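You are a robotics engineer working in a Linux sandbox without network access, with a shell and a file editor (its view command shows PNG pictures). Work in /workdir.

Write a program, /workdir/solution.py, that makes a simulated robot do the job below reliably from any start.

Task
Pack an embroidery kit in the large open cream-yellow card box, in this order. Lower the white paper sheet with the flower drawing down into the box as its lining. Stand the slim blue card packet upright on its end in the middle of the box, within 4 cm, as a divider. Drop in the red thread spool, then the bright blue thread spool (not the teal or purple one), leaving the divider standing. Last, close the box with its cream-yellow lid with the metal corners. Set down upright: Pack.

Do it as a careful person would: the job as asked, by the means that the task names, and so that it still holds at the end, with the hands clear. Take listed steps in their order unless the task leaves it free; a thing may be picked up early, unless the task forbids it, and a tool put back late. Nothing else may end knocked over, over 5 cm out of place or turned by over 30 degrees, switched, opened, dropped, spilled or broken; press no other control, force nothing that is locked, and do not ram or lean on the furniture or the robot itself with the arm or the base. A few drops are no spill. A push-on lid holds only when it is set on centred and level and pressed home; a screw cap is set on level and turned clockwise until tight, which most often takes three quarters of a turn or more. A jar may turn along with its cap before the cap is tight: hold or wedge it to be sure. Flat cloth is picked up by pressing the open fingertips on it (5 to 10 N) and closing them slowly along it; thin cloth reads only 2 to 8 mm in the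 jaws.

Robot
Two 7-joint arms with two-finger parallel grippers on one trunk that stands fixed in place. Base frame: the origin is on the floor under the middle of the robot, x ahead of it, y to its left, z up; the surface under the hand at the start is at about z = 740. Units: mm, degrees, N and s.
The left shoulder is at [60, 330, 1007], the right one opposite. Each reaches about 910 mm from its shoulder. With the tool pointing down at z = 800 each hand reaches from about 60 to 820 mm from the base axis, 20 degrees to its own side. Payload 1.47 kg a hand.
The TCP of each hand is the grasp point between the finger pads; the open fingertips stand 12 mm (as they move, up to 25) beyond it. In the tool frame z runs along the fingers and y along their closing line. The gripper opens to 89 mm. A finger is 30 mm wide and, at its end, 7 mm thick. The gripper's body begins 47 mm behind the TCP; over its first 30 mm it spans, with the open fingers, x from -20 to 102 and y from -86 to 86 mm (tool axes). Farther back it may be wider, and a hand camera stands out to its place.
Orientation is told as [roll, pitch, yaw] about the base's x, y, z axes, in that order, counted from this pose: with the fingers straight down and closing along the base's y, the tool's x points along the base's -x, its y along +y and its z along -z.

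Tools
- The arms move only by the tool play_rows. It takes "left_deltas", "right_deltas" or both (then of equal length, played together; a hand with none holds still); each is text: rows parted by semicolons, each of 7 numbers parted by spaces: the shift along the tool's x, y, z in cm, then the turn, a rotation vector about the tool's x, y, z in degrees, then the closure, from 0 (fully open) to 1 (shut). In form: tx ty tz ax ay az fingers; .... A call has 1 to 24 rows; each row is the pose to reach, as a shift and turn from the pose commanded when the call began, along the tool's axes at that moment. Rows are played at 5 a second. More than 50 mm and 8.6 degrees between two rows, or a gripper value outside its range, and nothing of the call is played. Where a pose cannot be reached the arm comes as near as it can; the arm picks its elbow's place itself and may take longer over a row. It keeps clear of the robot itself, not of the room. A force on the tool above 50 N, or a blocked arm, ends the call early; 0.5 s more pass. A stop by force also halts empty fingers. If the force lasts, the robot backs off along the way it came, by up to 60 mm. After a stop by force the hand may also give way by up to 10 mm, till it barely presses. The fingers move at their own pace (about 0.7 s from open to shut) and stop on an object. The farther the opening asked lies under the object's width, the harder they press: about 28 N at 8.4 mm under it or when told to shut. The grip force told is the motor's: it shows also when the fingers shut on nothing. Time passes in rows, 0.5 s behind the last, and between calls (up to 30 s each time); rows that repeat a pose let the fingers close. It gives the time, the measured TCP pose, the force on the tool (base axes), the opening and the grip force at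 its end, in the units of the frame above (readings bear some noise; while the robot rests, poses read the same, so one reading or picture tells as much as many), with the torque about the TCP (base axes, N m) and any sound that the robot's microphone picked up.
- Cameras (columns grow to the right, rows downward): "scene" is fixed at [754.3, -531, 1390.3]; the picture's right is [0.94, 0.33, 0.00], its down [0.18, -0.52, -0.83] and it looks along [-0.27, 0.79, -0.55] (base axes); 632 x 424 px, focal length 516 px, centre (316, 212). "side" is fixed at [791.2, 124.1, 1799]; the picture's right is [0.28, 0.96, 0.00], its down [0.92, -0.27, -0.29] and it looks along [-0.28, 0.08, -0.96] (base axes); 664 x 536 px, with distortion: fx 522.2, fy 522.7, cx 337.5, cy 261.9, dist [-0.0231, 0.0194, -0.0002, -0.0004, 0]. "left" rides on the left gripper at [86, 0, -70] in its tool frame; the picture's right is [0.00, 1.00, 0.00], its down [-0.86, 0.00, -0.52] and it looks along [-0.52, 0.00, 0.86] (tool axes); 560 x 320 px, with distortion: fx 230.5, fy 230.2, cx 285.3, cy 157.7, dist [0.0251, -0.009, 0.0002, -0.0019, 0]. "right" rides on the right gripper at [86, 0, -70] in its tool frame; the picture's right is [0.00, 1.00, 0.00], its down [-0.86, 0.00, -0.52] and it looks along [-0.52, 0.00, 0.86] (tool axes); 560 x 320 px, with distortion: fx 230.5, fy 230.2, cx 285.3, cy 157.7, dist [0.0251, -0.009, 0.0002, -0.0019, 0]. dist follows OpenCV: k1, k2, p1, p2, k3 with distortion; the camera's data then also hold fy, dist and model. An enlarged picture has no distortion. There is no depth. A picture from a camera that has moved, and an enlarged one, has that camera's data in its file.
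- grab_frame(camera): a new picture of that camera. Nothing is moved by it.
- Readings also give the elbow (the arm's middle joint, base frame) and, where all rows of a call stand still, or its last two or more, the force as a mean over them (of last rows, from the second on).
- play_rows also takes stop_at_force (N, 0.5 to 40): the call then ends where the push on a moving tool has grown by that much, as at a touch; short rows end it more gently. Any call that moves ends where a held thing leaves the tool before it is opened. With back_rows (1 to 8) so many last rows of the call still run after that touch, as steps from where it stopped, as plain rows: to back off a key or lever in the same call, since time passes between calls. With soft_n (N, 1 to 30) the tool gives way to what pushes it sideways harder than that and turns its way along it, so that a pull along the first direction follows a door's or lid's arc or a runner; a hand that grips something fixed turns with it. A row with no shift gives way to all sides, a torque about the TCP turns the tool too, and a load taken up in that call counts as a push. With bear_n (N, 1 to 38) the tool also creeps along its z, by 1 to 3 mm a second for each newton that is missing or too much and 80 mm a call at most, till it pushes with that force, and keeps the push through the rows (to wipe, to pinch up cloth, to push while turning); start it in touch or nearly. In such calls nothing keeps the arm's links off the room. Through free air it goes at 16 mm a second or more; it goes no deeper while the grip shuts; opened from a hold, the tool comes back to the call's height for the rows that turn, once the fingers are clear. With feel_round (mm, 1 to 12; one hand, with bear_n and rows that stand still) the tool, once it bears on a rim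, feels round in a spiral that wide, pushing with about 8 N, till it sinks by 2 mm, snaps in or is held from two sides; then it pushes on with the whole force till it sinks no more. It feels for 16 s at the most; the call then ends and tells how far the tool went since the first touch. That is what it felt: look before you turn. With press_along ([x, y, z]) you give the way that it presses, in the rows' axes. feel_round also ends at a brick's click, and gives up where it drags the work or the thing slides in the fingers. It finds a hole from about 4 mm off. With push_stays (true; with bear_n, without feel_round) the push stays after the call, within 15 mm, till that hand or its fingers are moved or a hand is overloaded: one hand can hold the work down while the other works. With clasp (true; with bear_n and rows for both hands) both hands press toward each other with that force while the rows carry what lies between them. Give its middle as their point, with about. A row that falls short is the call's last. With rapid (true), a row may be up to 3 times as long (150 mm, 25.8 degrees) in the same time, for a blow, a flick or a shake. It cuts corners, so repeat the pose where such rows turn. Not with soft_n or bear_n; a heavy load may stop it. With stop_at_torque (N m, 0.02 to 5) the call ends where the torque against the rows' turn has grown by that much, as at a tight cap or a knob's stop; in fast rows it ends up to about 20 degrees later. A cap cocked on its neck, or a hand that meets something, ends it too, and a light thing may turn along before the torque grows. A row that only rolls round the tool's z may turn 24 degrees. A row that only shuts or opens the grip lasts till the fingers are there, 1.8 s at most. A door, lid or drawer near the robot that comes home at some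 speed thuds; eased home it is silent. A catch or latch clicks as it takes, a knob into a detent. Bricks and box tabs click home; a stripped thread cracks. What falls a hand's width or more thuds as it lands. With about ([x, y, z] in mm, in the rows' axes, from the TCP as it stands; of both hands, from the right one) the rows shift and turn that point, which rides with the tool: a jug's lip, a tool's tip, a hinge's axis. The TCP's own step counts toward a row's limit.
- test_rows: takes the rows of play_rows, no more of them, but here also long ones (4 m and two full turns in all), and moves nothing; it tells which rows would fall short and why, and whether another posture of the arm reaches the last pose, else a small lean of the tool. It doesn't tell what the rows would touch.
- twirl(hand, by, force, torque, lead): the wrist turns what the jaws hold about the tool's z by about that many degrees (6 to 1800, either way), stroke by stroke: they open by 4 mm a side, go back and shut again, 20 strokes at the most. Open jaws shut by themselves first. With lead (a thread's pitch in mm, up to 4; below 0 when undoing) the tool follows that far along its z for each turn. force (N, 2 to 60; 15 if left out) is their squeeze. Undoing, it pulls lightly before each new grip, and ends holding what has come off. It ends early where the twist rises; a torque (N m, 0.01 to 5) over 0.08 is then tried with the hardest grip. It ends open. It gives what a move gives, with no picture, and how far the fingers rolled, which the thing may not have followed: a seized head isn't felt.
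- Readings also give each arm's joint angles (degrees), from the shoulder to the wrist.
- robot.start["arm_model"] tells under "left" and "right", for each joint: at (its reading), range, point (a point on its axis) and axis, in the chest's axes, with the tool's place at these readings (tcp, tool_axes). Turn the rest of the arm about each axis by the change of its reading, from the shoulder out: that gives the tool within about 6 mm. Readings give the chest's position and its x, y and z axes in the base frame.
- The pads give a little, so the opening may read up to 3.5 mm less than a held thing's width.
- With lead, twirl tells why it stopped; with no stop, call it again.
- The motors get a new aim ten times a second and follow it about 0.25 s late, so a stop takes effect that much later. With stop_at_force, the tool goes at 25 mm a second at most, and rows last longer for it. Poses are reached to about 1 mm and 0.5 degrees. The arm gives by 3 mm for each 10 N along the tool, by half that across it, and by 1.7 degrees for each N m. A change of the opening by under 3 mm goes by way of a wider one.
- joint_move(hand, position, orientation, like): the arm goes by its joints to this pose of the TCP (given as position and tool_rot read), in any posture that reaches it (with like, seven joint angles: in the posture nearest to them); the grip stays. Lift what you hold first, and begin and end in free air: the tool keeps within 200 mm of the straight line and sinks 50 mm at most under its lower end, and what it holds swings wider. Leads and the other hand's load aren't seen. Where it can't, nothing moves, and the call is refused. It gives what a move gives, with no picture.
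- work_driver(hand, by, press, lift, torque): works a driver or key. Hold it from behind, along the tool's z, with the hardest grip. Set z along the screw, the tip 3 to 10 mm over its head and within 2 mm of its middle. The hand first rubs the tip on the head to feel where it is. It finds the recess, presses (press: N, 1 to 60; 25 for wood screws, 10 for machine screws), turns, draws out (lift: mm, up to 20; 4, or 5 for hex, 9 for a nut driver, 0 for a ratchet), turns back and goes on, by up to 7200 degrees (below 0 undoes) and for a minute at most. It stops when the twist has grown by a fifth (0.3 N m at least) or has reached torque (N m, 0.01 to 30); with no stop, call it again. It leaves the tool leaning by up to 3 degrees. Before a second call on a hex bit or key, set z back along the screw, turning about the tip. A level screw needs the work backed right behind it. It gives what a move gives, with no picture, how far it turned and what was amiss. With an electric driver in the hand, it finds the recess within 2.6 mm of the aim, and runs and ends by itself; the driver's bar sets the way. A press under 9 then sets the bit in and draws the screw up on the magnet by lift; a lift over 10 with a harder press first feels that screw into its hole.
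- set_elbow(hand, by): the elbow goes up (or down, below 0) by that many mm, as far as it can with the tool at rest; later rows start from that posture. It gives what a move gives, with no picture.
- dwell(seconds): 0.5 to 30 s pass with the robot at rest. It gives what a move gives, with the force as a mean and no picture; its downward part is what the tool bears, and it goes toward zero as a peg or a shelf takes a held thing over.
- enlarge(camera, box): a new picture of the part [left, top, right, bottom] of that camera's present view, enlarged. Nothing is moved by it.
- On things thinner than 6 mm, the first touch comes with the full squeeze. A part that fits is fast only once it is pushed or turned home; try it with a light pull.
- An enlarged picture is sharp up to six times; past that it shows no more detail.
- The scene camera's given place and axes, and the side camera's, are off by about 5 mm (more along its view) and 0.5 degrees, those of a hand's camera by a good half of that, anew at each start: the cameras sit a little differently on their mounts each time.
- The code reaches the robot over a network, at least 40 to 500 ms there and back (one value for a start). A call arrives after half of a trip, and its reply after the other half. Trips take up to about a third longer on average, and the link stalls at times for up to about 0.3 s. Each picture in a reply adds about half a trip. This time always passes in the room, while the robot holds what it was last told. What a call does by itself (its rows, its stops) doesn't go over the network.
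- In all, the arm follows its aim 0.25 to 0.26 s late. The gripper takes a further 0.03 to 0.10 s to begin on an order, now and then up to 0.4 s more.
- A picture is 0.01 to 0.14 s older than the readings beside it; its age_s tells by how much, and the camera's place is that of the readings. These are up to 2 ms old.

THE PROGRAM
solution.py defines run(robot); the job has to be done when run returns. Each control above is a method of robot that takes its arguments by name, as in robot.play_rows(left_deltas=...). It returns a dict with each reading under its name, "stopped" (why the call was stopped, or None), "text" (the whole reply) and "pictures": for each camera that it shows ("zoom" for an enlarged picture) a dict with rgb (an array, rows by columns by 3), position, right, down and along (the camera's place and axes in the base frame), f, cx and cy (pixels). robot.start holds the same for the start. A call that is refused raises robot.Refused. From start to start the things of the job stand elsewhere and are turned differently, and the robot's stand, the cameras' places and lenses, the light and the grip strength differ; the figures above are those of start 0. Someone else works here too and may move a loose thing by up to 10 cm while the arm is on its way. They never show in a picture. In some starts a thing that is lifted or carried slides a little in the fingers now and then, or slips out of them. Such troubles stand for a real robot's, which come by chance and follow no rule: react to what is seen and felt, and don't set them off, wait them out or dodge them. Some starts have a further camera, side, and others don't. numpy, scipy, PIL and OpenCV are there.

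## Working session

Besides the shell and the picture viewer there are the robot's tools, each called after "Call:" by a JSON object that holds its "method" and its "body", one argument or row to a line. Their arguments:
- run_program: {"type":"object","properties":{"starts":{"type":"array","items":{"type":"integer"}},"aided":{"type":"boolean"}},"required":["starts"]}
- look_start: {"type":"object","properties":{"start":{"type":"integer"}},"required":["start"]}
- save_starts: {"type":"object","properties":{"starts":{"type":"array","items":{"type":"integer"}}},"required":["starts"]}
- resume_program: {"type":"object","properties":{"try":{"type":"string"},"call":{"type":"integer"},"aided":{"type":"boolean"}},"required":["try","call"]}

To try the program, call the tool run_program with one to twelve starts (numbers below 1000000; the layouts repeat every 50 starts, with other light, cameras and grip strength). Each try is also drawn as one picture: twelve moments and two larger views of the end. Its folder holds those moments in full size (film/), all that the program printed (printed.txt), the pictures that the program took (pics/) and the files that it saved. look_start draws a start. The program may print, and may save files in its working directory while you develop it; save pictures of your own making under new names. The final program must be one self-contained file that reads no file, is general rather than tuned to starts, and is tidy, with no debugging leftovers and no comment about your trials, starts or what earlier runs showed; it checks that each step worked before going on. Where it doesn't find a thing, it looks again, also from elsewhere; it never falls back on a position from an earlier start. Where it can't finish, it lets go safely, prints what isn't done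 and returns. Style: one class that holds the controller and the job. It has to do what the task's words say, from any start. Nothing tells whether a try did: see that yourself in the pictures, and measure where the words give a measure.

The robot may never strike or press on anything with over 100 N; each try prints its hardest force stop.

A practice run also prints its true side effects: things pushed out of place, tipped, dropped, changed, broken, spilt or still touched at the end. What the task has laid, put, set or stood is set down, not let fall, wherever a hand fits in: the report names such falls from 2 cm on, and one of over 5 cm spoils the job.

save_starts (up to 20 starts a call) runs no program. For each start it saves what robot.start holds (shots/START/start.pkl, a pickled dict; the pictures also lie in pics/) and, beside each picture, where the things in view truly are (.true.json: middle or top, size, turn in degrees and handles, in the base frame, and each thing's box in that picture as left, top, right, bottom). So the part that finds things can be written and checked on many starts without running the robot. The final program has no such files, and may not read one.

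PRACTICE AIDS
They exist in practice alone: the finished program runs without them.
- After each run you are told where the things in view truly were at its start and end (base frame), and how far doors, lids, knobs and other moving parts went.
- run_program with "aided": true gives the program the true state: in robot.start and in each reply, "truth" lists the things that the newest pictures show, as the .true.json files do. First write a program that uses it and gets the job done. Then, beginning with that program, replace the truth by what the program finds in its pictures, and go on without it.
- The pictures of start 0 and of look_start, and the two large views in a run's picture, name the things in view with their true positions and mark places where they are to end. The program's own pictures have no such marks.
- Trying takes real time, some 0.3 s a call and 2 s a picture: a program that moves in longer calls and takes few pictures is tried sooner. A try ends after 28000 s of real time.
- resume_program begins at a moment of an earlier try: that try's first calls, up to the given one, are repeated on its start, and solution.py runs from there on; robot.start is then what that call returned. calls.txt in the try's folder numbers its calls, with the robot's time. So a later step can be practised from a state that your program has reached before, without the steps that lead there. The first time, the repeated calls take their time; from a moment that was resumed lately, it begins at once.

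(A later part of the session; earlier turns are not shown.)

```bash
cd /workdir && cat src/30_job.py
```

```text
    # ------------------------------------------------------------------ taking and placing

    def box_point(self, x, y, height):
        box = self.things["box"]
        return vec(box.p[0], box.p[1], height) + box.R @ vec(x, y, 0)

    def over_box(self, p):
        box = self.things["box"]
        return bool(np.all(np.abs((p - box.p) @ box.R)[:2] < self.SIZE["box"][:2] / 2))

    def in_range(self, p):
        return self.over_box(p) or 150 < p[0] < 810 and abs(p[1]) < 780

    def support(self, p):
        return self.FLOOR if self.over_box(p) else self.TABLE

    def drag(self, name):
        """Draws a thing that the fingers cannot get round into the open, with the shut fingertips on top of it."""
        thing, hand = self.things[name], self.hand_points(0)
        prisms, corners = self.prisms((name,), self.over_box(thing.p)), self.corners(name, thing)
        way = max((yawed(angle)[:, 0] * length for angle, length in product(range(0, 360, 20), (30, 55, 80))),
                  key=lambda way: self.clearance(corners + way, prisms) - np.linalg.norm(thing.p + way - self.spare_place) / 10)
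        spot = thing.p + UP * self.extent(name, UP) / 2 + unit(way) * self.extent(name, unit(way)) / 8
        tools = [(self.tool(heading, pitch), pitch) for heading, pitch in product(range(0, 360, 15), range(-30, 41, 10))]
        push = self.choose([Record(p=vec(*(spot - self.fingertip(0) * R[:, 2])[:2], spot[2] + self.depth(R, 0)), R=R, gap=0,
                                   points=np.vstack([hand, hand + way @ R]), cost=abs(pitch) * 1.5)
                            for R, pitch in tools], prisms, "get at the " + name)
        self.travel(vec(*push.p[:2], self.TRAVEL), push.R, gap=0)
        if not self.descend(push.p + UP * 8, push.R, margin=4) or self.go(push.p - UP * 8, push.R, step=2, stop_at_force=2):
            p, R = self.pose("left")
            self.play({"left": [(p + way * k, R, 0) for k in np.linspace(-0.15, 1, 22).clip(0)]},
                      bear_n=4, press_along=[float(value) for value in -UP @ R])
        self.rise(step=20)
        self.find("box")
        self.find(name)

    def hover(self, name, plan):
        """Brings the hand over a planned pose and looks again, till the thing that the plan is about has stayed put."""
        for _ in range(8):
            try:
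                chosen, before = plan(), self.things[name]
            except RuntimeError:
                if self.carrying:
                    raise
                self.drag(name)
                continue
            above = vec(*chosen.p[:2], self.headroom() if self.carrying else max(chosen.p[2] + 100, 882))
            if self.travel(above, chosen.R, gap=chosen.gap, step=25 if self.carrying else 40):
                return None
            if not self.recognise(name, [self.look()]):
                self.find(name)
                if self.displacement(name, before) < 9:
                    self.travel(above, chosen.R, step=25)
            if self.displacement(name, before) < 9:
                turn = yawed(wrapped(self.things[name].yaw - before.yaw, 180))
                chosen.p, chosen.R = self.things[name].p + turn @ (chosen.p - before.p), turn @ chosen.R
                return chosen
        raise RuntimeError("the %s does not stay in one place" % name)

    def descend(self, p, R, margin=6.0, lead=0.0):
        """Goes down to a pose from above it, shifted by lead, and stops at a touch; tells whether it came within the margin."""
        above = vec(*p[:2], min(self.pose("left")[0][2], self.RIM + 90)) + lead
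        if not self.go(above, self.within_reach("left", above, R), step=20):
            self.go(p, R, step=5, stop_at_force=6)
        return np.linalg.norm(self.pose("left")[0] - p) < margin

    def grasps(self, name, pitches):
        """The ways to take a thing by two of its sides, the narrow way round being the cheaper."""
        thing, options = self.things[name], []
        for turn, pitch, play in product((0, 90, 180, 270), pitches, (36, 26, 16)):
            R = self.tool(thing.yaw + turn, pitch)
            width = self.extent(name, R[:, 1])
            height = max(self.support(thing.p) + 2.5 + self.depth(R, width - 4), thing.p[2] + self.extent(name, UP) / 2 - 17)
            if width < 60:
                gap = min(width + play, self.OPEN)
                options.append(Record(p=vec(*(thing.p - 10 * R[:, 2])[:2], height), R=R, pitch=pitch, width=width, gap=gap,
                                      points=self.hand_points(gap), cost=(36 - play) / 5 + 12 * (width > 40)))
        return options

    def holds(self, grasp):
        return abs(self.state["left_opening"] - grasp.width) < 6 and self.state["left_gripper_force"] > 8

    def pick(self, name, plan):
        """Grasps and lifts a thing; returns the grasp if it is in the hand."""
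        grasp = self.hover(name, plan)
        if grasp and self.descend(grasp.p, grasp.R):
            self.grip(grasp.width - 7, rows=6)
            self.grip(0)
            self.carrying = name
            if self.holds(grasp) and not self.rise(step=20) and self.holds(grasp):
                return grasp
        return None

    def lower_into_box(self, plan, margin, held):
        """Takes what the hand holds down to a planned pose in the box; returns the pose if it got there."""
        for _ in range(4):
            place = self.hover("box", plan)
            if not held():
                return None
            if place and self.descend(place.p, place.R, margin, getattr(place, "lead", 0.0)):
                return place
            self.rise(step=20)
        raise RuntimeError("something is in the way of the %s" % self.carrying)

    def expect_below(self, name):
        """Notes that a thing has fallen from the hand, so that the search for it begins there."""
        self.things[name] = self.shifted(self.things[name], (self.pose("left")[0] - self.things[name].p)[:2])

    def let_go(self, play):
        """Eases the fingers off what they hold, opens them a little and lifts the hand clear."""
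        width = self.state["left_opening"]
        if self.carrying and width > 6:
            self.grip(width - 5)
            self.grip(min(width + 8, self.OPEN), rows=5)
            self.grip(min(width + play, self.OPEN))
        elif self.carrying:
            self.expect_below(self.carrying)
        self.carrying = None
        self.rise(step=20)

    # ------------------------------------------------------------------ the sheet

    def plan_pinch(self, attempt):
        """A pose with one fingertip on the sheet's margin and the other on the table beyond its edge.

        Later attempts take a wider margin, and try the long edges too.
        """
        sheet, margin, options = self.things["sheet"], min(47 + 4 * attempt, 63), []
        gap = margin + 19
        points = self.hand_points(gap)
        for edge, side, skew, shift in product(range(4), (1, -1), (-8, 0, 8), range(-24, 25, 8)):
            outward = sheet.yaw + 90 * edge
            offset = vec(self.SIZE["sheet"][edge % 2] / 2 - margin + gap / 2, shift, self.fingertip(gap) + 1)
            options.append(Record(p=sheet.p + yawed(outward) @ offset, R=self.tool(outward + skew - 90 * side), gap=gap, side=side,
                                  points=points, cost=12 * (edge % 2 == attempt // 2 % 2) + (shift / 5) ** 2 + (skew / 3) ** 2))
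        return self.choose(options, self.prisms(), "pinch the sheet")

    def pinch(self, grasp):
        """Presses the fingertips down and gathers the sheet's margin between them; tells whether they hold it."""
        if not self.descend(grasp.p + UP * 7, grasp.R) or not self.go(grasp.p - UP * 13, grasp.R, step=3, stop_at_force=3):
            return False
        p, R = self.pose("left")
        self.play({"left": [(p, R, grasp.gap)] * 2}, bear_n=8)
        p, R = self.pose("left")
        self.play({"left": [(p + UP * (self.fingertip(gap) - self.fingertip(grasp.gap)), R, gap)
                            for gap in [*np.linspace(grasp.gap, 0, int(grasp.gap / 3.5))[1:], 0]]}, bear_n=8)
        self.go(self.pose("left")[0] + UP * 20, step=4)
        return self.state["left_opening"] > 0.5 and not self.slipped

    def plan_lining(self, grasp):
        """The pose in which the held sheet lies in the middle of the box's floor.

        The hand comes down to it at a slant, so that the sheet trails and spreads out.
        """
        box, sheet, points, options = self.things["box"], self.things["sheet"], self.hand_points(self.LINING_GAP), []
        heading = azimuth(grasp.R[:, 0])
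        hold = (sheet.p - grasp.p) @ yawed(heading) * vec(1, 1, 0)
        for turn, pitch in product(range(0, 360, 15), (0, 7, 14, 21)):
            R = self.tool(box.yaw + turn, pitch)
            cost = (wrapped(turn + sheet.yaw - heading, 180) / 10) ** 2 + (pitch / 7) ** 2
            for x, y in product(range(-30, 31, 15), range(-30, 31, 10)):
                p = self.box_point(x, y, self.FLOOR + 12 + self.depth(R, 0)) - yawed(box.yaw + turn) @ hold
                options.append(Record(p=p, R=R, gap=None, points=points, lead=65 * grasp.side * R[:, 1],
                                      cost=cost + (x / 14) ** 2 + (y / 24) ** 2))
        return self.choose(options, self.prisms(hollow=True), "lower the sheet into the box")

    def lay_sheet(self, attempt):
        self.slipped = False
        grasp = self.hover("sheet", lambda: self.plan_pinch(attempt))
        if grasp and self.pinch(grasp):
            self.carrying, self.overhang = "sheet", grasp.side
            self.rise(step=20)
            place = not self.slipped and self.lower_into_box(lambda: self.plan_lining(grasp), 15, lambda: not self.slipped)
            if place:
                box, across = self.things["box"], place.R[:, 1]
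                self.fold = ((place.p - box.p) @ across * across @ box.R)[:2]
            self.carrying = None
        if self.slipped:
            self.expect_below("sheet")
        self.grip(self.LINING_GAP, rows=10)
        self.rise(self.RIM - 55, step=5)
        self.rise(step=20)

    def lined(self, view):
        """Whether a good part of the sheet shows on the floor of the box."""
        floor = np.array([self.box_point(x, y, self.FLOOR) for x in range(-100, 101, 5) for y in range(-135, 136, 5)])
        pixels = self.project(view, floor)
        paper = (self.sample(self.layer(view, "box"), pixels) < 0.1) & (self.sample(view.rgb.min(axis=2) * view.free, pixels) > 100)
        return 25 * paper.sum() > 0.35 * np.prod(self.SIZE["sheet"][:2])

    # ------------------------------------------------------------------ the packet

    def upright(self):
        return abs(self.things["packet"].R[2, 2]) > 0.9

    def plan_standing(self, grasp, in_box):
        """A pose 12 mm above the one in which the held packet rests in the box's middle, or on a spare place.

        A packet that stays lying is turned so that its top is easy to get at.
        """
        box, options = self.things["box"], []
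        points = np.vstack([self.hand_points(grasp.width + 30), grasp.corners])
        off_fold = -unit(self.fold) * np.clip(68 - np.linalg.norm(self.fold), 0, 14)
        feet = [self.box_point(*off_fold, self.FLOOR)] if in_box else [
            self.spare_place + vec(x, y, 0) for x, y in product((0, -50, 50), repeat=2)]
        handy = yawed(azimuth(self.spare_place - self.shoulder["left"]) + 150)[:, 0]
        for foot, turn in product(feet, range(0, 360, 10)):
            R = self.tool(box.yaw + turn, grasp.final)
            cost = ((wrapped(turn, 90 if grasp.width > 40 else 180) / 30) ** 2 if in_box
                    else np.linalg.norm(foot - feet[0]) / 50 - 12 * (R @ grasp.top) @ handy)
            options.append(Record(p=foot - yawed(box.yaw + turn) @ grasp.hold + UP * 12, R=R, gap=0, points=points, cost=cost))
        return self.choose(options, self.prisms(("packet",), in_box), "set the packet down")

    def packet_grasp(self, grasp, shift, top):
        """A grasp moved along the packet, with the pitch and the hold at which the given side of the packet is on top."""
        packet, p = self.things["packet"], grasp.p + shift
        final = grasp.pitch if top[2] > 0.5 else grasp.pitch - 90 * np.sign(grasp.pitch)
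        foot = packet.p - top * self.extent("packet", top) / 2
        return Record(**{**vars(grasp), "p": p}, final=final, hold=self.tool(0, final) @ ((foot - p) @ grasp.R),
                      corners=(self.corners("packet", packet) - p) @ grasp.R, top=self.packet_top @ grasp.R)

    def plan_packet(self):
        """A grasp at the packet's top; if it lies, a slanted one, from which a quarter turn stands it up.

        Where there is no room for that, any grasp will do that gets it into the open.
        """
        packet, upright, options, costs = self.things["packet"], self.upright(), [], {}
        for grasp in self.grasps("packet", (0, 5, 10, 15, 20, -10) if upright else (-35, -25, -15, 50, 60, 70)):
            top = UP if upright else -np.sign(grasp.pitch) * unit(grasp.R[:, 0] * vec(1, 1, 0))
            if not upright and top @ self.packet_top < 0.5:
                continue
            grasp = self.packet_grasp(grasp, top * 35 * (not upright), top)
            if grasp.pitch not in costs:
                try:
                    costs[grasp.pitch] = self.plan_standing(grasp, upright).cost
                except RuntimeError:
                    costs[grasp.pitch] = np.inf
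            grasp.cost += costs[grasp.pitch] + ((abs(grasp.final) - 45 * (not upright)) / 12) ** 2
            options.append(grasp)
        for grasp, shift in product([] if upright else self.grasps("packet", range(-20, 31, 10)), range(-36, 37, 18)):
            options.append(self.packet_grasp(grasp, packet.R[:, 2] * shift, UP))
            options[-1].cost += 70 + (grasp.pitch / 15) ** 2 + (shift / 20) ** 2
        return self.choose(options, self.prisms(("packet",), self.over_box(packet.p)), "grasp the packet")

    def stand_packet(self, attempt):
        grasp, place = self.pick("packet", self.plan_packet), None
        if grasp and self.upright():
            place = self.lower_into_box(lambda: self.plan_standing(grasp, True), 15, lambda: self.holds(grasp))
        elif grasp:
            place = self.plan_standing(grasp, False)
            self.travel(vec(*place.p[:2], self.TRAVEL), place.R, step=25)
            self.descend(place.p, place.R)
        if place and self.holds(grasp):
            self.go(place.p - UP * 30, place.R, step=1.5, stop_at_force=3)
            packet = self.things["packet"]
            self.things["packet"] = Record(
                p=place.p + place.R @ grasp.corners.mean(axis=0) - UP * 12, R=place.R @ grasp.R.T @ packet.R,
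                yaw=packet.yaw + azimuth(place.R[:, 1]) - azimuth(grasp.R[:, 1]))
        self.let_go(30)

    # ------------------------------------------------------------------ the spools

    def plan_spool(self, name):
        options = self.grasps(name, (0, 10, 20, -10, 30))
        for grasp in options:
            grasp.cost += ((grasp.pitch - 8) / 10) ** 2
        return self.choose(options, self.prisms((name,), self.over_box(self.things[name].p)), "grasp the " + name)

    def plan_drop(self, name, grasp):
        """A pose just over the box's floor, well away from the divider and from the sheet's fold."""
        box, options = self.things["box"], []
        points = np.vstack([self.hand_points(grasp.width + 12), list(product((-30, 0, 30), (-15, 15), (0, 28)))])
        places = []
        for x, y in product((-60, -30, 0, 30, 60), (-95, -80, -65, 65, 80, 95)):
            on_fold = abs((vec(x, y) - self.fold) @ unit(self.fold)) < 55
            places.append((self.box_point(x, y, self.FLOOR + grasp.p[2] - self.TABLE + 3 + 22 * on_fold),
                           (x / 60) ** 2 + ((abs(y) - 85) / 20) ** 2 + 10 * on_fold))
        for turn, pitch in product(range(0, 360, 15), (0, 15, 30)):
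            R = self.tool(box.yaw + turn, pitch)
            options += [Record(p=p + UP * (0.3 * pitch + fall), R=R, gap=0, points=points, cost=cost + (pitch / 15) ** 2 + (fall / 10) ** 2)
                        for (p, cost), fall in product(places, (0, 15, 30))]
        return self.choose(options, self.prisms((name,), hollow=True), "put the %s into the box" % name)

    def drop_spool(self, name):
        grasp = self.pick(name, lambda: self.plan_spool(name))
        if grasp:
            self.lower_into_box(lambda: self.plan_drop(name, grasp), 20, lambda: self.holds(grasp))
        self.let_go(12)
```

```bash
cd /workdir && cat src/40_lid.py src/50_run.py dev_log.py; cat x8.py x11.py mk.py sm.py
```

```text
    # ------------------------------------------------------------------ the lid
    # The pose of the clasped lid is the middle of its skirt's lower edge, and its rotation.

    def clasp_poses(self, plan, gap):
        """Both hands' poses in the lid's frame, the left one on the side with the plan's azimuth."""
        poses = {}
        for hand, outward in zip(self.HANDS, (plan.side, plan.side + 180)):
            R = turned(yawed(plan.side) @ vec(-plan.lean, 0, 0)) @ self.tool(outward + 180, plan.pitch)
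            touch = (yawed(outward) @ vec(self.SIZE["lid"][plan.side // 90 % 2] / 2 + gap, 0, 16)
                     + yawed(plan.side) @ vec(0, plan.offset, 0))
            poses[hand] = (touch - R @ vec(15, 0, self.fingertip(self.CLASP_GAP)), R)
        return poses

    @staticmethod
    def riding(poses, p, R):
        return {hand: (p + R @ q, R @ Q) for hand, (q, Q) in poses.items()}

    def lid_base(self):
        lid = self.things["lid"]
        return lid.p - lid.R[:, 2] * self.SIZE["lid"][2] / 2, lid.R

    def plan_clasp(self):
        lid, box = self.things["lid"], self.things["box"]
        start, end = self.lid_base()[0], self.box_point(0, 0, self.RIM + 30)
        points, prisms = self.hand_points(self.CLASP_GAP), self.prisms(("lid",))
        nearest = wrapped(box.yaw - lid.yaw, 180)
        options = []
        turns = [turn for turn in (nearest - 180, nearest, nearest + 180) if abs(turn) < 125]
        for side, (offset, lean), pitch, turn in product(
                (0, 90, 180, 270), ((-25, 0), (0, 0), (25, 0), (30, 5), (40, 9), (55, 10)), (15, 22, 30), turns):
            plan = Record(side=side, offset=offset, lean=lean, pitch=pitch, turn=turn)
            poses = self.clasp_poses(plan, 0)
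            way = [(start, lid.R)] + [(vec(*(start + (end - start) * k)[:2], end[2]), yawed(lid.yaw + turn * k))
                                      for k in np.linspace(0, 1, 4)]
            strain = sum(max(self.strain(hand, *self.riding(poses, *pose)[hand]) for pose in way) for hand in self.HANDS)
            room = min(self.clearance(p + points @ R.T, prisms)
                       for p, R in self.riding(self.clasp_poses(plan, 8), start, lid.R).values())
            plan.cost = strain + (offset / 35) ** 2 + (lean / 10) ** 2 + ((pitch - 22) / 8) ** 2 + excess(-room, -8, 2)
            options.append(plan)
        return min(options, key=lambda option: option.cost)

    def hands_beside_lid(self, plan, gap, height, **options):
        p, R = self.lid_base()
        goals = self.riding(self.clasp_poses(plan, gap), p + UP * height, R)
        return self.move({hand: (q, self.within_reach(hand, q, Q)) for hand, (q, Q) in goals.items()},
                         gap=self.CLASP_GAP, **options)

    def across(self):
        return unit(self.pose("left")[0] - self.pose("right")[0])

    def squeeze(self):
        return (self.force("left") - self.force("right")) @ self.across() / 2

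    def hand_marks(self):
        return np.vstack([p + 60 * np.vstack([R.T, -R.T]) for p, R in map(self.pose, self.HANDS)])

    def clasped_lid(self):
        """The lid's pose, from where the hands that clasp it are now."""
        marks = self.hand_marks()
        middle, held = marks.mean(axis=0), self.clasp.marks.mean(axis=0)
        R = Rotation.align_vectors(marks - middle, self.clasp.marks - held)[0].as_matrix()
        return middle - R @ held, R

    def take_lid(self, wary):
        """Measures the box and the lid with both cameras and clasps the lid by its skirt; tells whether that worked.

        When wary, it goes on only if a second look shows both where they were.
        """
        views = {name: [self.find(name)] for name in self.LARGE}
        self.park("left")
        self.tolerance = 4.0
        later = {"box": [self.look_at(self.box_point(0, 0, self.RIM), 330, "right")]}
        self.park("right")
        plan = self.plan_clasp()
        self.hands_beside_lid(plan, 25, 150)
        later["lid"] = [self.look(hand) for hand in self.HANDS]
        for name in self.LARGE:
            views[name] += [view for view in later[name] if self.confirms(name, view)]
        if wary and min(map(len, views.values())) == 1:
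            return False
        self.things["box"], self.things["lid"] = self.calibrate(
            self.sightings + [(name, self.things[name], views[name]) for name in self.LARGE])[-2:]
        self.hands_beside_lid(plan, 14, 45)
        if self.hands_beside_lid(plan, 9, 0, step=5, stop_at_force=8):
            return False
        self.hands_beside_lid(plan, 4, 0, step=5)
        self.play({hand: [(*self.pose(hand), self.CLASP_GAP)] * 8 for hand in self.HANDS}, bear_n=self.SQUEEZE, clasp=True)
        p, R = self.lid_base()
        p += self.across() * ((self.pose("left")[0] + self.pose("right")[0]) / 2 - p).dot(self.across())
        self.clasp = Record(marks=(self.hand_marks() - p) @ R, yaw=self.things["lid"].yaw + plan.turn, home=(p, R))
        return self.squeeze() > self.SQUEEZE / 2

    def clasp_rows(self, hand, pivot, shift, swing, parts):
        """A hand's rows for carrying the lid, giving way to the twist on its wrist so that both fingertips bear."""
        p, R = self.pose(hand)
        relief = yawed(1.3 * self.state[hand + "_moment"][2])
        return [(p + relief @ (pivot - p) + shift * k, turned(swing * k) @ relief @ R, self.CLASP_GAP) for k in parts]

    def carry(self, p, R, step=10.0, rows=6, turn=1.5, **options):
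        """Takes the clasped lid straight to a pose, so many rows at a time; tells whether it got there freely."""
        for _ in range(40):
            p0, R0 = self.clasped_lid()
            swing = Rotation.from_matrix(R @ R0.T).as_rotvec(degrees=True)
            count = int(np.ceil(max(np.linalg.norm(p - p0) / step, np.linalg.norm(swing) / turn, 1)))
            parts = np.linspace(0, 1, count + 1)[1:rows + 1]
            stopped = self.play({hand: self.clasp_rows(hand, p0, p - p0, swing, parts) for hand in self.HANDS},
                                p0, bear_n=self.SQUEEZE, clasp=True, **options)
            if stopped or self.squeeze() < self.SQUEEZE / 3 or (self.force("left") + self.force("right"))[2] > 5:
                return False
            if count <= rows:
                return np.linalg.norm(self.clasped_lid()[0] - p) < 8
        return False

    def nest(self, side, play):
        """Hooks one corner of the lid over the box, draws the box into it and lowers the lid; tells whether it is home."""
        level = yawed(self.clasp.yaw + wrapped(self.things["box"].yaw - self.clasp.yaw, 180))
        rim, half = self.box_point(0, 0, self.RIM), self.SIZE["lid"] / 2
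        x, y = (level[:, axis] * np.sign(level[:, axis] @ vec(-1, side, 0)) for axis in (0, 1))
        tilted = turned(np.degrees(np.cross(UP, 9 * (x / half[0] + y / half[1])))) @ level
        hooked, drawn = rim + (x + y) * play, rim - (x + y) * (play - 2)
        if (self.carry(hooked + UP * 24, tilted, step=5, turn=1) and self.carry(hooked + UP * 4, tilted, step=2.5, rows=2)
                and self.carry(drawn + UP * 4, tilted, step=2.5) and self.carry(drawn - UP * 13, level, step=2, rows=2, turn=0.6)
                and self.carry(drawn - UP * 23, level, step=2.5, rows=2)):
            self.carry(drawn - UP * 36, level, step=1.5, rows=10, stop_at_force=8)
        return self.clasped_lid()[0][2] < self.RIM - 25

    def release_lid(self):
        """Parts the hands and takes them up and away."""
        if self.clasp:
            goals = {hand: (self.pose(hand)[0] + self.across() * side * 14, self.pose(hand)[1])
                     for hand, side in zip(self.HANDS, (1, -1))}
            for _ in range(3):
                if not self.move(goals, step=4):
                    break
        self.clasp = None
        for hand in self.HANDS:
            self.rise(hand=hand, step=25)
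        self.park("right")

    def lift_lid(self):
        p, R = self.clasped_lid()
        return self.carry(vec(p[0], p[1], max(p[2], self.RIM + 30)), R, step=6)

    def return_lid(self):
        p, R = self.clasp.home
        if self.lift_lid() and self.carry(vec(p[0], p[1], self.RIM + 30), R) and self.carry(p + UP * 12, R, step=3, rows=3):
            self.carry(p - UP * 6, R, step=1.5, rows=12, stop_at_force=6)

    def put_lid_on(self, wary):
        """Tries to seat the lid; if it will not go on, puts it back. Tells whether the hands felt it go home."""
        home = False
        if self.take_lid(wary):
            for side, play in ((-1, 9), (1, 15)):
                if self.lift_lid() and self.carry(self.box_point(0, 0, self.RIM + 30), yawed(self.clasp.yaw)):
                    home = self.nest(side, play)
                if home or self.squeeze() < self.SQUEEZE / 3:
                    break
            else:
                self.return_lid()
        self.release_lid()
        return home

    def close_box(self):
        for attempt in range(5):
            home = self.put_lid_on(wary=attempt == 0)
            if home:
                self.things["lid"] = Record(p=self.box_point(0, 0, self.RIM - 13), R=self.things["box"].R, yaw=self.things["box"].yaw)
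            self.find("lid")
            offset = self.things["lid"].p - self.box_point(0, 0, self.RIM - 13)
            if np.linalg.norm(offset[:2]) < 30 and (home or abs(offset[2]) < 4):
                return
        raise RuntimeError("the lid does not go on")

    # ------------------------------------------------------------------ the job

    def in_place(self, name):
        thing = self.things[name]
        if name == "packet":
            return self.upright() and np.linalg.norm((thing.p - self.things["box"].p)[:2]) < 30
        return self.over_box(thing.p)

    def inspect(self, names):
        """Looks into the box and notes which of the things handled so far are packed as they should be."""
        inside = self.find("box")
        for name in names:
            if name == "sheet" and (name in self.done or self.lined(inside)):
                self.done.add(name)
                continue
            expected = self.things[name].p
            view = inside if self.recognise(name, [inside]) else self.find(name)
            if name == "packet" and not (self.in_place(name) and np.linalg.norm(self.things[name].p - expected) < 20):
                self.study_packet(view)
            self.done = self.done | {name} if self.in_place(name) else self.done - {name}

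    def pack(self):
        attempts = {}
        while not self.done.issuperset(self.CONTENTS):
            name = next(name for name in self.CONTENTS if name not in self.done)
            attempt = attempts[name] = attempts.get(name, -1) + 1
            if attempt == 12:
                raise RuntimeError("the %s does not get into the box as it should" % name)
            if name == "sheet":
                self.lay_sheet(attempt)
            elif name == "packet":
                self.stand_packet(attempt)
            else:
                self.drop_spool(name)
            self.inspect(attempts)

    def give_up(self):
        """Sets down whatever is held, and clears the hands."""
        if self.clasp:
            self.return_lid()
        elif self.carrying:
            self.travel(vec(*self.spare_place[:2], self.TRAVEL), self.tool(0), step=25)
            self.descend(self.spare_place + UP * 20, self.tool(0))
            self.let_go(50)
        self.release_lid()

    def work(self):
        try:
            self.park("right")
            self.survey()
            self.pack()
            self.close_box()
            self.done.add("lid")
            self.park("left")
        except (RuntimeError, self.robot.Refused) as trouble:
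            print("Stopped: %s. Not done: %s." % (
                trouble, ", ".join(name for name in self.CONTENTS + ("lid",) if name not in self.done) or "nothing"))
            try:
                self.give_up()
            except (RuntimeError, self.robot.Refused) as trouble:
                print("The hands could not be cleared: %s." % trouble)


def run(robot):
    KitPacker(robot).work()

import pickle, time, traceback
NAMES={'cream storage box':'box','cream storage box lid':'lid','pattern sheet':'sheet','bead pack':'packet'}
class Dev(KitPacker):
    def __init__(s,robot):
        super().__init__(robot); s.log=open('log.txt','w'); s.n=0; s.truth={}; s.raw={}; s.calls=0; s.cur=None; s.tag=''
        s.read(robot.start)
    def note(s,*a):
        with np.printoptions(precision=1,suppress=True,linewidth=200):
            print('%6.1f #%d'%(s.state['t'],s.calls),*[round(float(v),2) if isinstance(v,(float,np.floating)) else v for v in a],file=s.log,flush=True)
    def read(s,rep):
        tr=rep.get('truth')
        if not tr: return
        sp=[]
        for t in (tr['things'] if isinstance(tr,dict) else tr):
            if 'top' in t: continue
            if t['name']=='thread spool':
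                if t['centre'][0]<860 and abs(t['size'][2]-56)<1.5 and abs(t['size'][0]-30)<1.5: sp.append(t)
            elif t['name'] in NAMES: s.put(NAMES[t['name']],t)
        if len(sp)==2:
            for n,t in zip(s.SPOOLS,sp): s.put(n,t)
        elif len(sp)==1 and 'red spool' in s.truth:
            n=min(s.SPOOLS,key=lambda n:np.linalg.norm(s.truth[n].p-sp[0]['centre']))
            if s.cur in s.SPOOLS and np.linalg.norm(s.truth[n].p-sp[0]['centre'])>8: n=s.cur
            s.put(n,sp[0])
    def put(s,n,t):
        p=np.array(t['centre'],float)
        if n=='sheet':
            c=np.array(t['corners']); e=c[0]-c[3]+c[1]-c[2]; yaw=azimuth(e); p=np.r_[c.mean(0)[:2],c[:,2].min()]; tilt=t['top_z']-p[2]
        elif n in s.SPOOLS: yaw=24; tilt=t['tilt']
        else: yaw=t['yaw']; tilt=t['tilt']
        old=s.truth.get(n)
        if old is None or np.linalg.norm(old.p-p)>2.5 or abs(wrapped(old.yaw-yaw))>2.5 or abs(old.tilt-tilt)>(2.5 if n!='lid' else 0.5): s.note('   TRUE',n,p,yaw,'tilt',tilt)
        s.truth[n]=Record(p=p,yaw=yaw,R=yawed(yaw),tilt=tilt); s.raw[n]=t
    def call(s,control,**a):
        rep=super().call(control,**a); s.calls+=1; s.read(rep)
        if rep.get('stopped'): s.note('  stop',rep['stopped'][:70],s.pose('left')[0],s.force('left'),'open',s.state['left_opening'])
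        for line in rep.get('text','').split('\n'):
            if any(w in line.lower() for w in ('sound','heard','short','thud')): s.note('  text',line[:160])
        return rep
    def choose(s,o,pr,what):
        t=time.process_time(); b=super().choose(o,pr,what)
        if what!='set the packet down' or s.carrying:
            l,h=s.lean_and_heading(b.R); s.note(' plan',what,b.p,'head',round(h),'lean',round(np.linalg.norm(l)),'gap',b.gap,'cost',b.cost,'room',b.room,'cpu',time.process_time()-t)
        return b
    def view(s,cam,pic):
        s.n+=1; v=super().view(cam,pic); v.n=s.n
        pickle.dump(dict(pic=pic,cam=cam,truth={k:vars(x) for k,x in s.truth.items()},things={k:vars(x) for k,x in s.things.items()},mount=s.mount,white=s.white,carrying=s.carrying,state={k:x for k,x in s.state.items() if k not in('pictures','arm_model','truth','text')}),open('v%02d_x_%s.pkl'%(s.n,cam),'wb'))
        return v
    def err(s,n,t):
        T=s.truth.get(n); return np.r_[t.p-T.p,wrapped(t.yaw-T.yaw,90 if n=='sheet' else 180)] if T else ''
    def recognise(s,n,views):
        t0=time.process_time(); ok=super().recognise(n,views); t=s.things.get(n)
        if ok: s.note('see',n,[v.n for v in views],t.p,round(t.yaw),'m',t.match,'s',t.shown,'err',s.err(n,t),'cpu',time.process_time()-t0)
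        else: s.note('MISS',n,[v.n for v in views])
        return ok
    def calibrate(s,S):
        r=super().calibrate(S); s.note('calib',*[s.err(x[0],t) for x,t in zip(S,r)][-2:],*s.mount.values()); return r
    def study_packet(s,v):
        super().study_packet(v); n='packet'; t=s.things[n]; s.note('see',n,'[cross]',t.p,round(t.yaw),'m',t.match,'s',t.shown,'err',s.err(n,t),'top',s.packet_top)
    def redness(s,v):
        r=super().redness(v); s.note('  redness',v.n,r); return r
    def drag(s,n):
        s.note('drag',n); super().drag(n)
    def lined(s,v):
        r=super().lined(v); s.note('lined',r); return r
    def pinch(s,g):
        r=super().pinch(g); s.note('pinch',g.gap,r,s.state['left_opening']); return r
    def plan_clasp(s):
        r=super().plan_clasp(); s.note(r); return r
    def play(s,rows,pivot=None,**o):
        r=super().play(rows,pivot,**o)
        if pivot is not None: s.note('carry',s.clasped_lid()[0],'sq',s.squeeze(),s.force('left')+s.force('right'),'d',np.linalg.norm(s.pose('left')[0]-s.pose('right')[0]),*[np.round(100*np.array(s.state[h+'_moment'])).astype(int) for h in s.HANDS],s.state['left_opening'],s.state['right_opening'])
        return r
    def nest(s,*a):
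        r=super().nest(*a); s.note('nest',a,r); return r
    def drop_spool(s,n):
        s.cur=n; super().drop_spool(n)
    def inspect(s,n):
        super().inspect(n); s.note('DONE',sorted(s.done),np.round(s.state['left_joint angles']).astype(int))
    def give_up(s):
        s.note(traceback.format_exc()); super().give_up()
def run(robot):
    d=Dev(robot)
    try: d.work()
    except Exception as e:
        d.note(traceback.format_exc()); print('CRASH',repr(e))
    print('end t',d.state['t'],'calls',d.calls)

class Fault(Dev):
    CONTENTS=('sheet','packet'); dropped=False
    def pick(s,name,plan):
        g=super().pick(name,plan)
        if g and not s.dropped:
            s.dropped=True; rng=np.random.default_rng(int(s.truth['box'].p.sum())+SEED)
            p=s.box_point(rng.uniform(-110,110),rng.uniform(-140,140),990)
            s.travel(p,s.tool(azimuth(p-s.shoulder['left'])+rng.uniform(-90,90),rng.uniform(5,30))); s.grip(60); s.call('dwell',seconds=1)
            t=s.truth['packet']; b=s.truth['box']; print('landed',np.round((t.p-b.p)@b.R),'tilt',t.tilt); s.note('DROPPED'); return None
        return g
    def close_box(s): pass
SEED=0
def run(robot):
    d=Fault(robot)
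    try: d.work()
    except Exception as e:
        d.note(traceback.format_exc()); print('CRASH',repr(e))

class Fault(Dev):
    CONTENTS=('sheet',); drops=0
    def pinch(s,g,gap):
        ok=super().pinch(g,gap); print('held %s h%d'%(ok,s.truth['sheet'].tilt),end='; ')
        if ok and s.drops<1:
            s.drops+=1; rng=np.random.default_rng(int(s.truth['box'].p.sum()+s.truth['packet'].p.sum())+s.drops); p,R=s.pose('left')
            k=rng.uniform(0,0.15); q=p+(s.box_point(0,0,990)-p)*k; q[2]=rng.uniform(830,990); s.go(q); s.grip(89); s.slipped=True; s.call('dwell',seconds=1.5); s.rise(990)
            t=s.truth['sheet']; C=np.array(s.raw['sheet']['corners']); print('fell %d'%q[2],np.round(t.p-g.p).astype(int),'h%d'%t.tilt,'up' if np.cross(C[1]-C[0],C[3]-C[0])[2]>0 else 'DOWN',end='; '); return False
        return ok
    def survey(s):
        s.CONTENTS=('sheet','packet','red spool','blue spool'); super().survey(); s.CONTENTS=('sheet',)
    def close_box(s): print('end',s.truth['sheet'].p-s.truth['box'].p,'h',s.truth['sheet'].tilt)
def run(robot):
    d=Fault(robot)
    try: d.work()
    except Exception as e:
        d.note(traceback.format_exc()); print('CRASH',repr(e))
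"""mk.py harness.py start=variant ... : builds solution.py with a VARIANT looked up from the start's pose readings"""
import sys,glob
from pl import load
M={}
for a in sys.argv[2:]:
    s,v=a.split('='); S=load('shots/%s/start.pkl'%s); M[tuple(round(x) for x in list(S['left_position'])+list(S['right_position']))]=v
assert len(M)==len(sys.argv)-2
src=''.join(open(f).read() for f in sorted(glob.glob('src/*.py')))+open('dev_log.py').read()
src+='\nVARIANTS=%r\ndef variant(robot):\n    q=np.r_[robot.start["left_position"],robot.start["right_position"]]; return VARIANTS[min(VARIANTS,key=lambda k:np.linalg.norm(q-k))]\n'%M
open('solution.py','w').write(src+open(sys.argv[1]).read())
"""summary of logs: only the notable lines"""
import sys,glob,re,numpy as np
for r in sorted(glob.glob('runs/%s_*'%sys.argv[1]),key=lambda s:int(s.split('start')[-1])):
    L=open(r+'/log.txt').read().split('\n'); out=[]
    for l in L:
        m=re.search(r'see (\w+ ?\w*) \[.*err \[([^\]]*)\]',l)
        if m:
            e=np.array(m.group(2).split(),float)
            if np.abs(e[:3]).max()>5.5 or (abs(e[3])>9 and 'spool' not in l): out.append(re.sub(r' cpu.*','',l))
        elif any(w in l for w in ('MISS','Error','False','thud','short')) or ('stop' in l and 'changed by as muc' not in l): out.append(l[:170])
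    done=[l for l in L if 'DONE' in l]
    print('==',r[5:],'inspects',len(done),'last',L[-2][:14])
    for l in out[:int(sys.argv[2]) if len(sys.argv)>2 else 14]: print('   ',re.sub(r' +',' ',l))
```

```bash
cd /workdir && sed -n 14,45p src/15_vision.py; cat src/*.py dev_log.py > solution.py && python -c "import solution" && ls runs | tail -3
```

```text
                      axes=np.column_stack([picture["right"], picture["down"], picture["along"]]),
                      rgb=image[..., :3], free=(image[..., 3] > 0.99).astype(np.uint8))
        p, R = self.pose(camera)
        blocks = self.hand_blocks(self.state[camera + "_opening"])
        load = [vec(1, self.overhang, 1) * list(product(*self.BULK[self.carrying]))] if self.carrying else []
        for points in blocks[:2] + [np.vstack(blocks[2:6])] + load:
            cover = self.silhouette(view, p + points @ R.T)
            cv2.fillConvexPoly(view.free, cover, 0)
            cv2.polylines(view.free, [cover], True, 0, int(lens[0, 0] / 12))
        return view

    def camera_pose(self, view):
        """The camera's place and axes, corrected by what is known about its mount."""
        mount = self.mount[view.camera]
        return view.origin + view.axes @ mount[:3], view.axes @ turned(mount[3:])

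    def project(self, view, points):
        origin, axes = self.camera_pose(view)
        local = (points - origin) @ axes
        return local[..., :2] / np.maximum(local[..., 2:], 1.0) * view.lens.diagonal()[:2] + view.lens[:2, 2]

    def silhouette(self, view, points):
        return cv2.convexHull(np.clip(self.project(view, points), -3000, 3000).astype(np.int32))

    def unproject(self, view, pixel, height):
        origin, axes = self.camera_pose(view)
        ray = axes @ np.linalg.solve(view.lens, vec(*pixel, 1))
        return origin + ray * (height - origin[2]) / min(ray[2], -0.05)

    @staticmethod
    def sample(layer, pixels):
        return map_coordinates(layer, [pixels[..., 1], pixels[..., 0]], output=float, order=1)
045_start37
045_start38
045_start39
```

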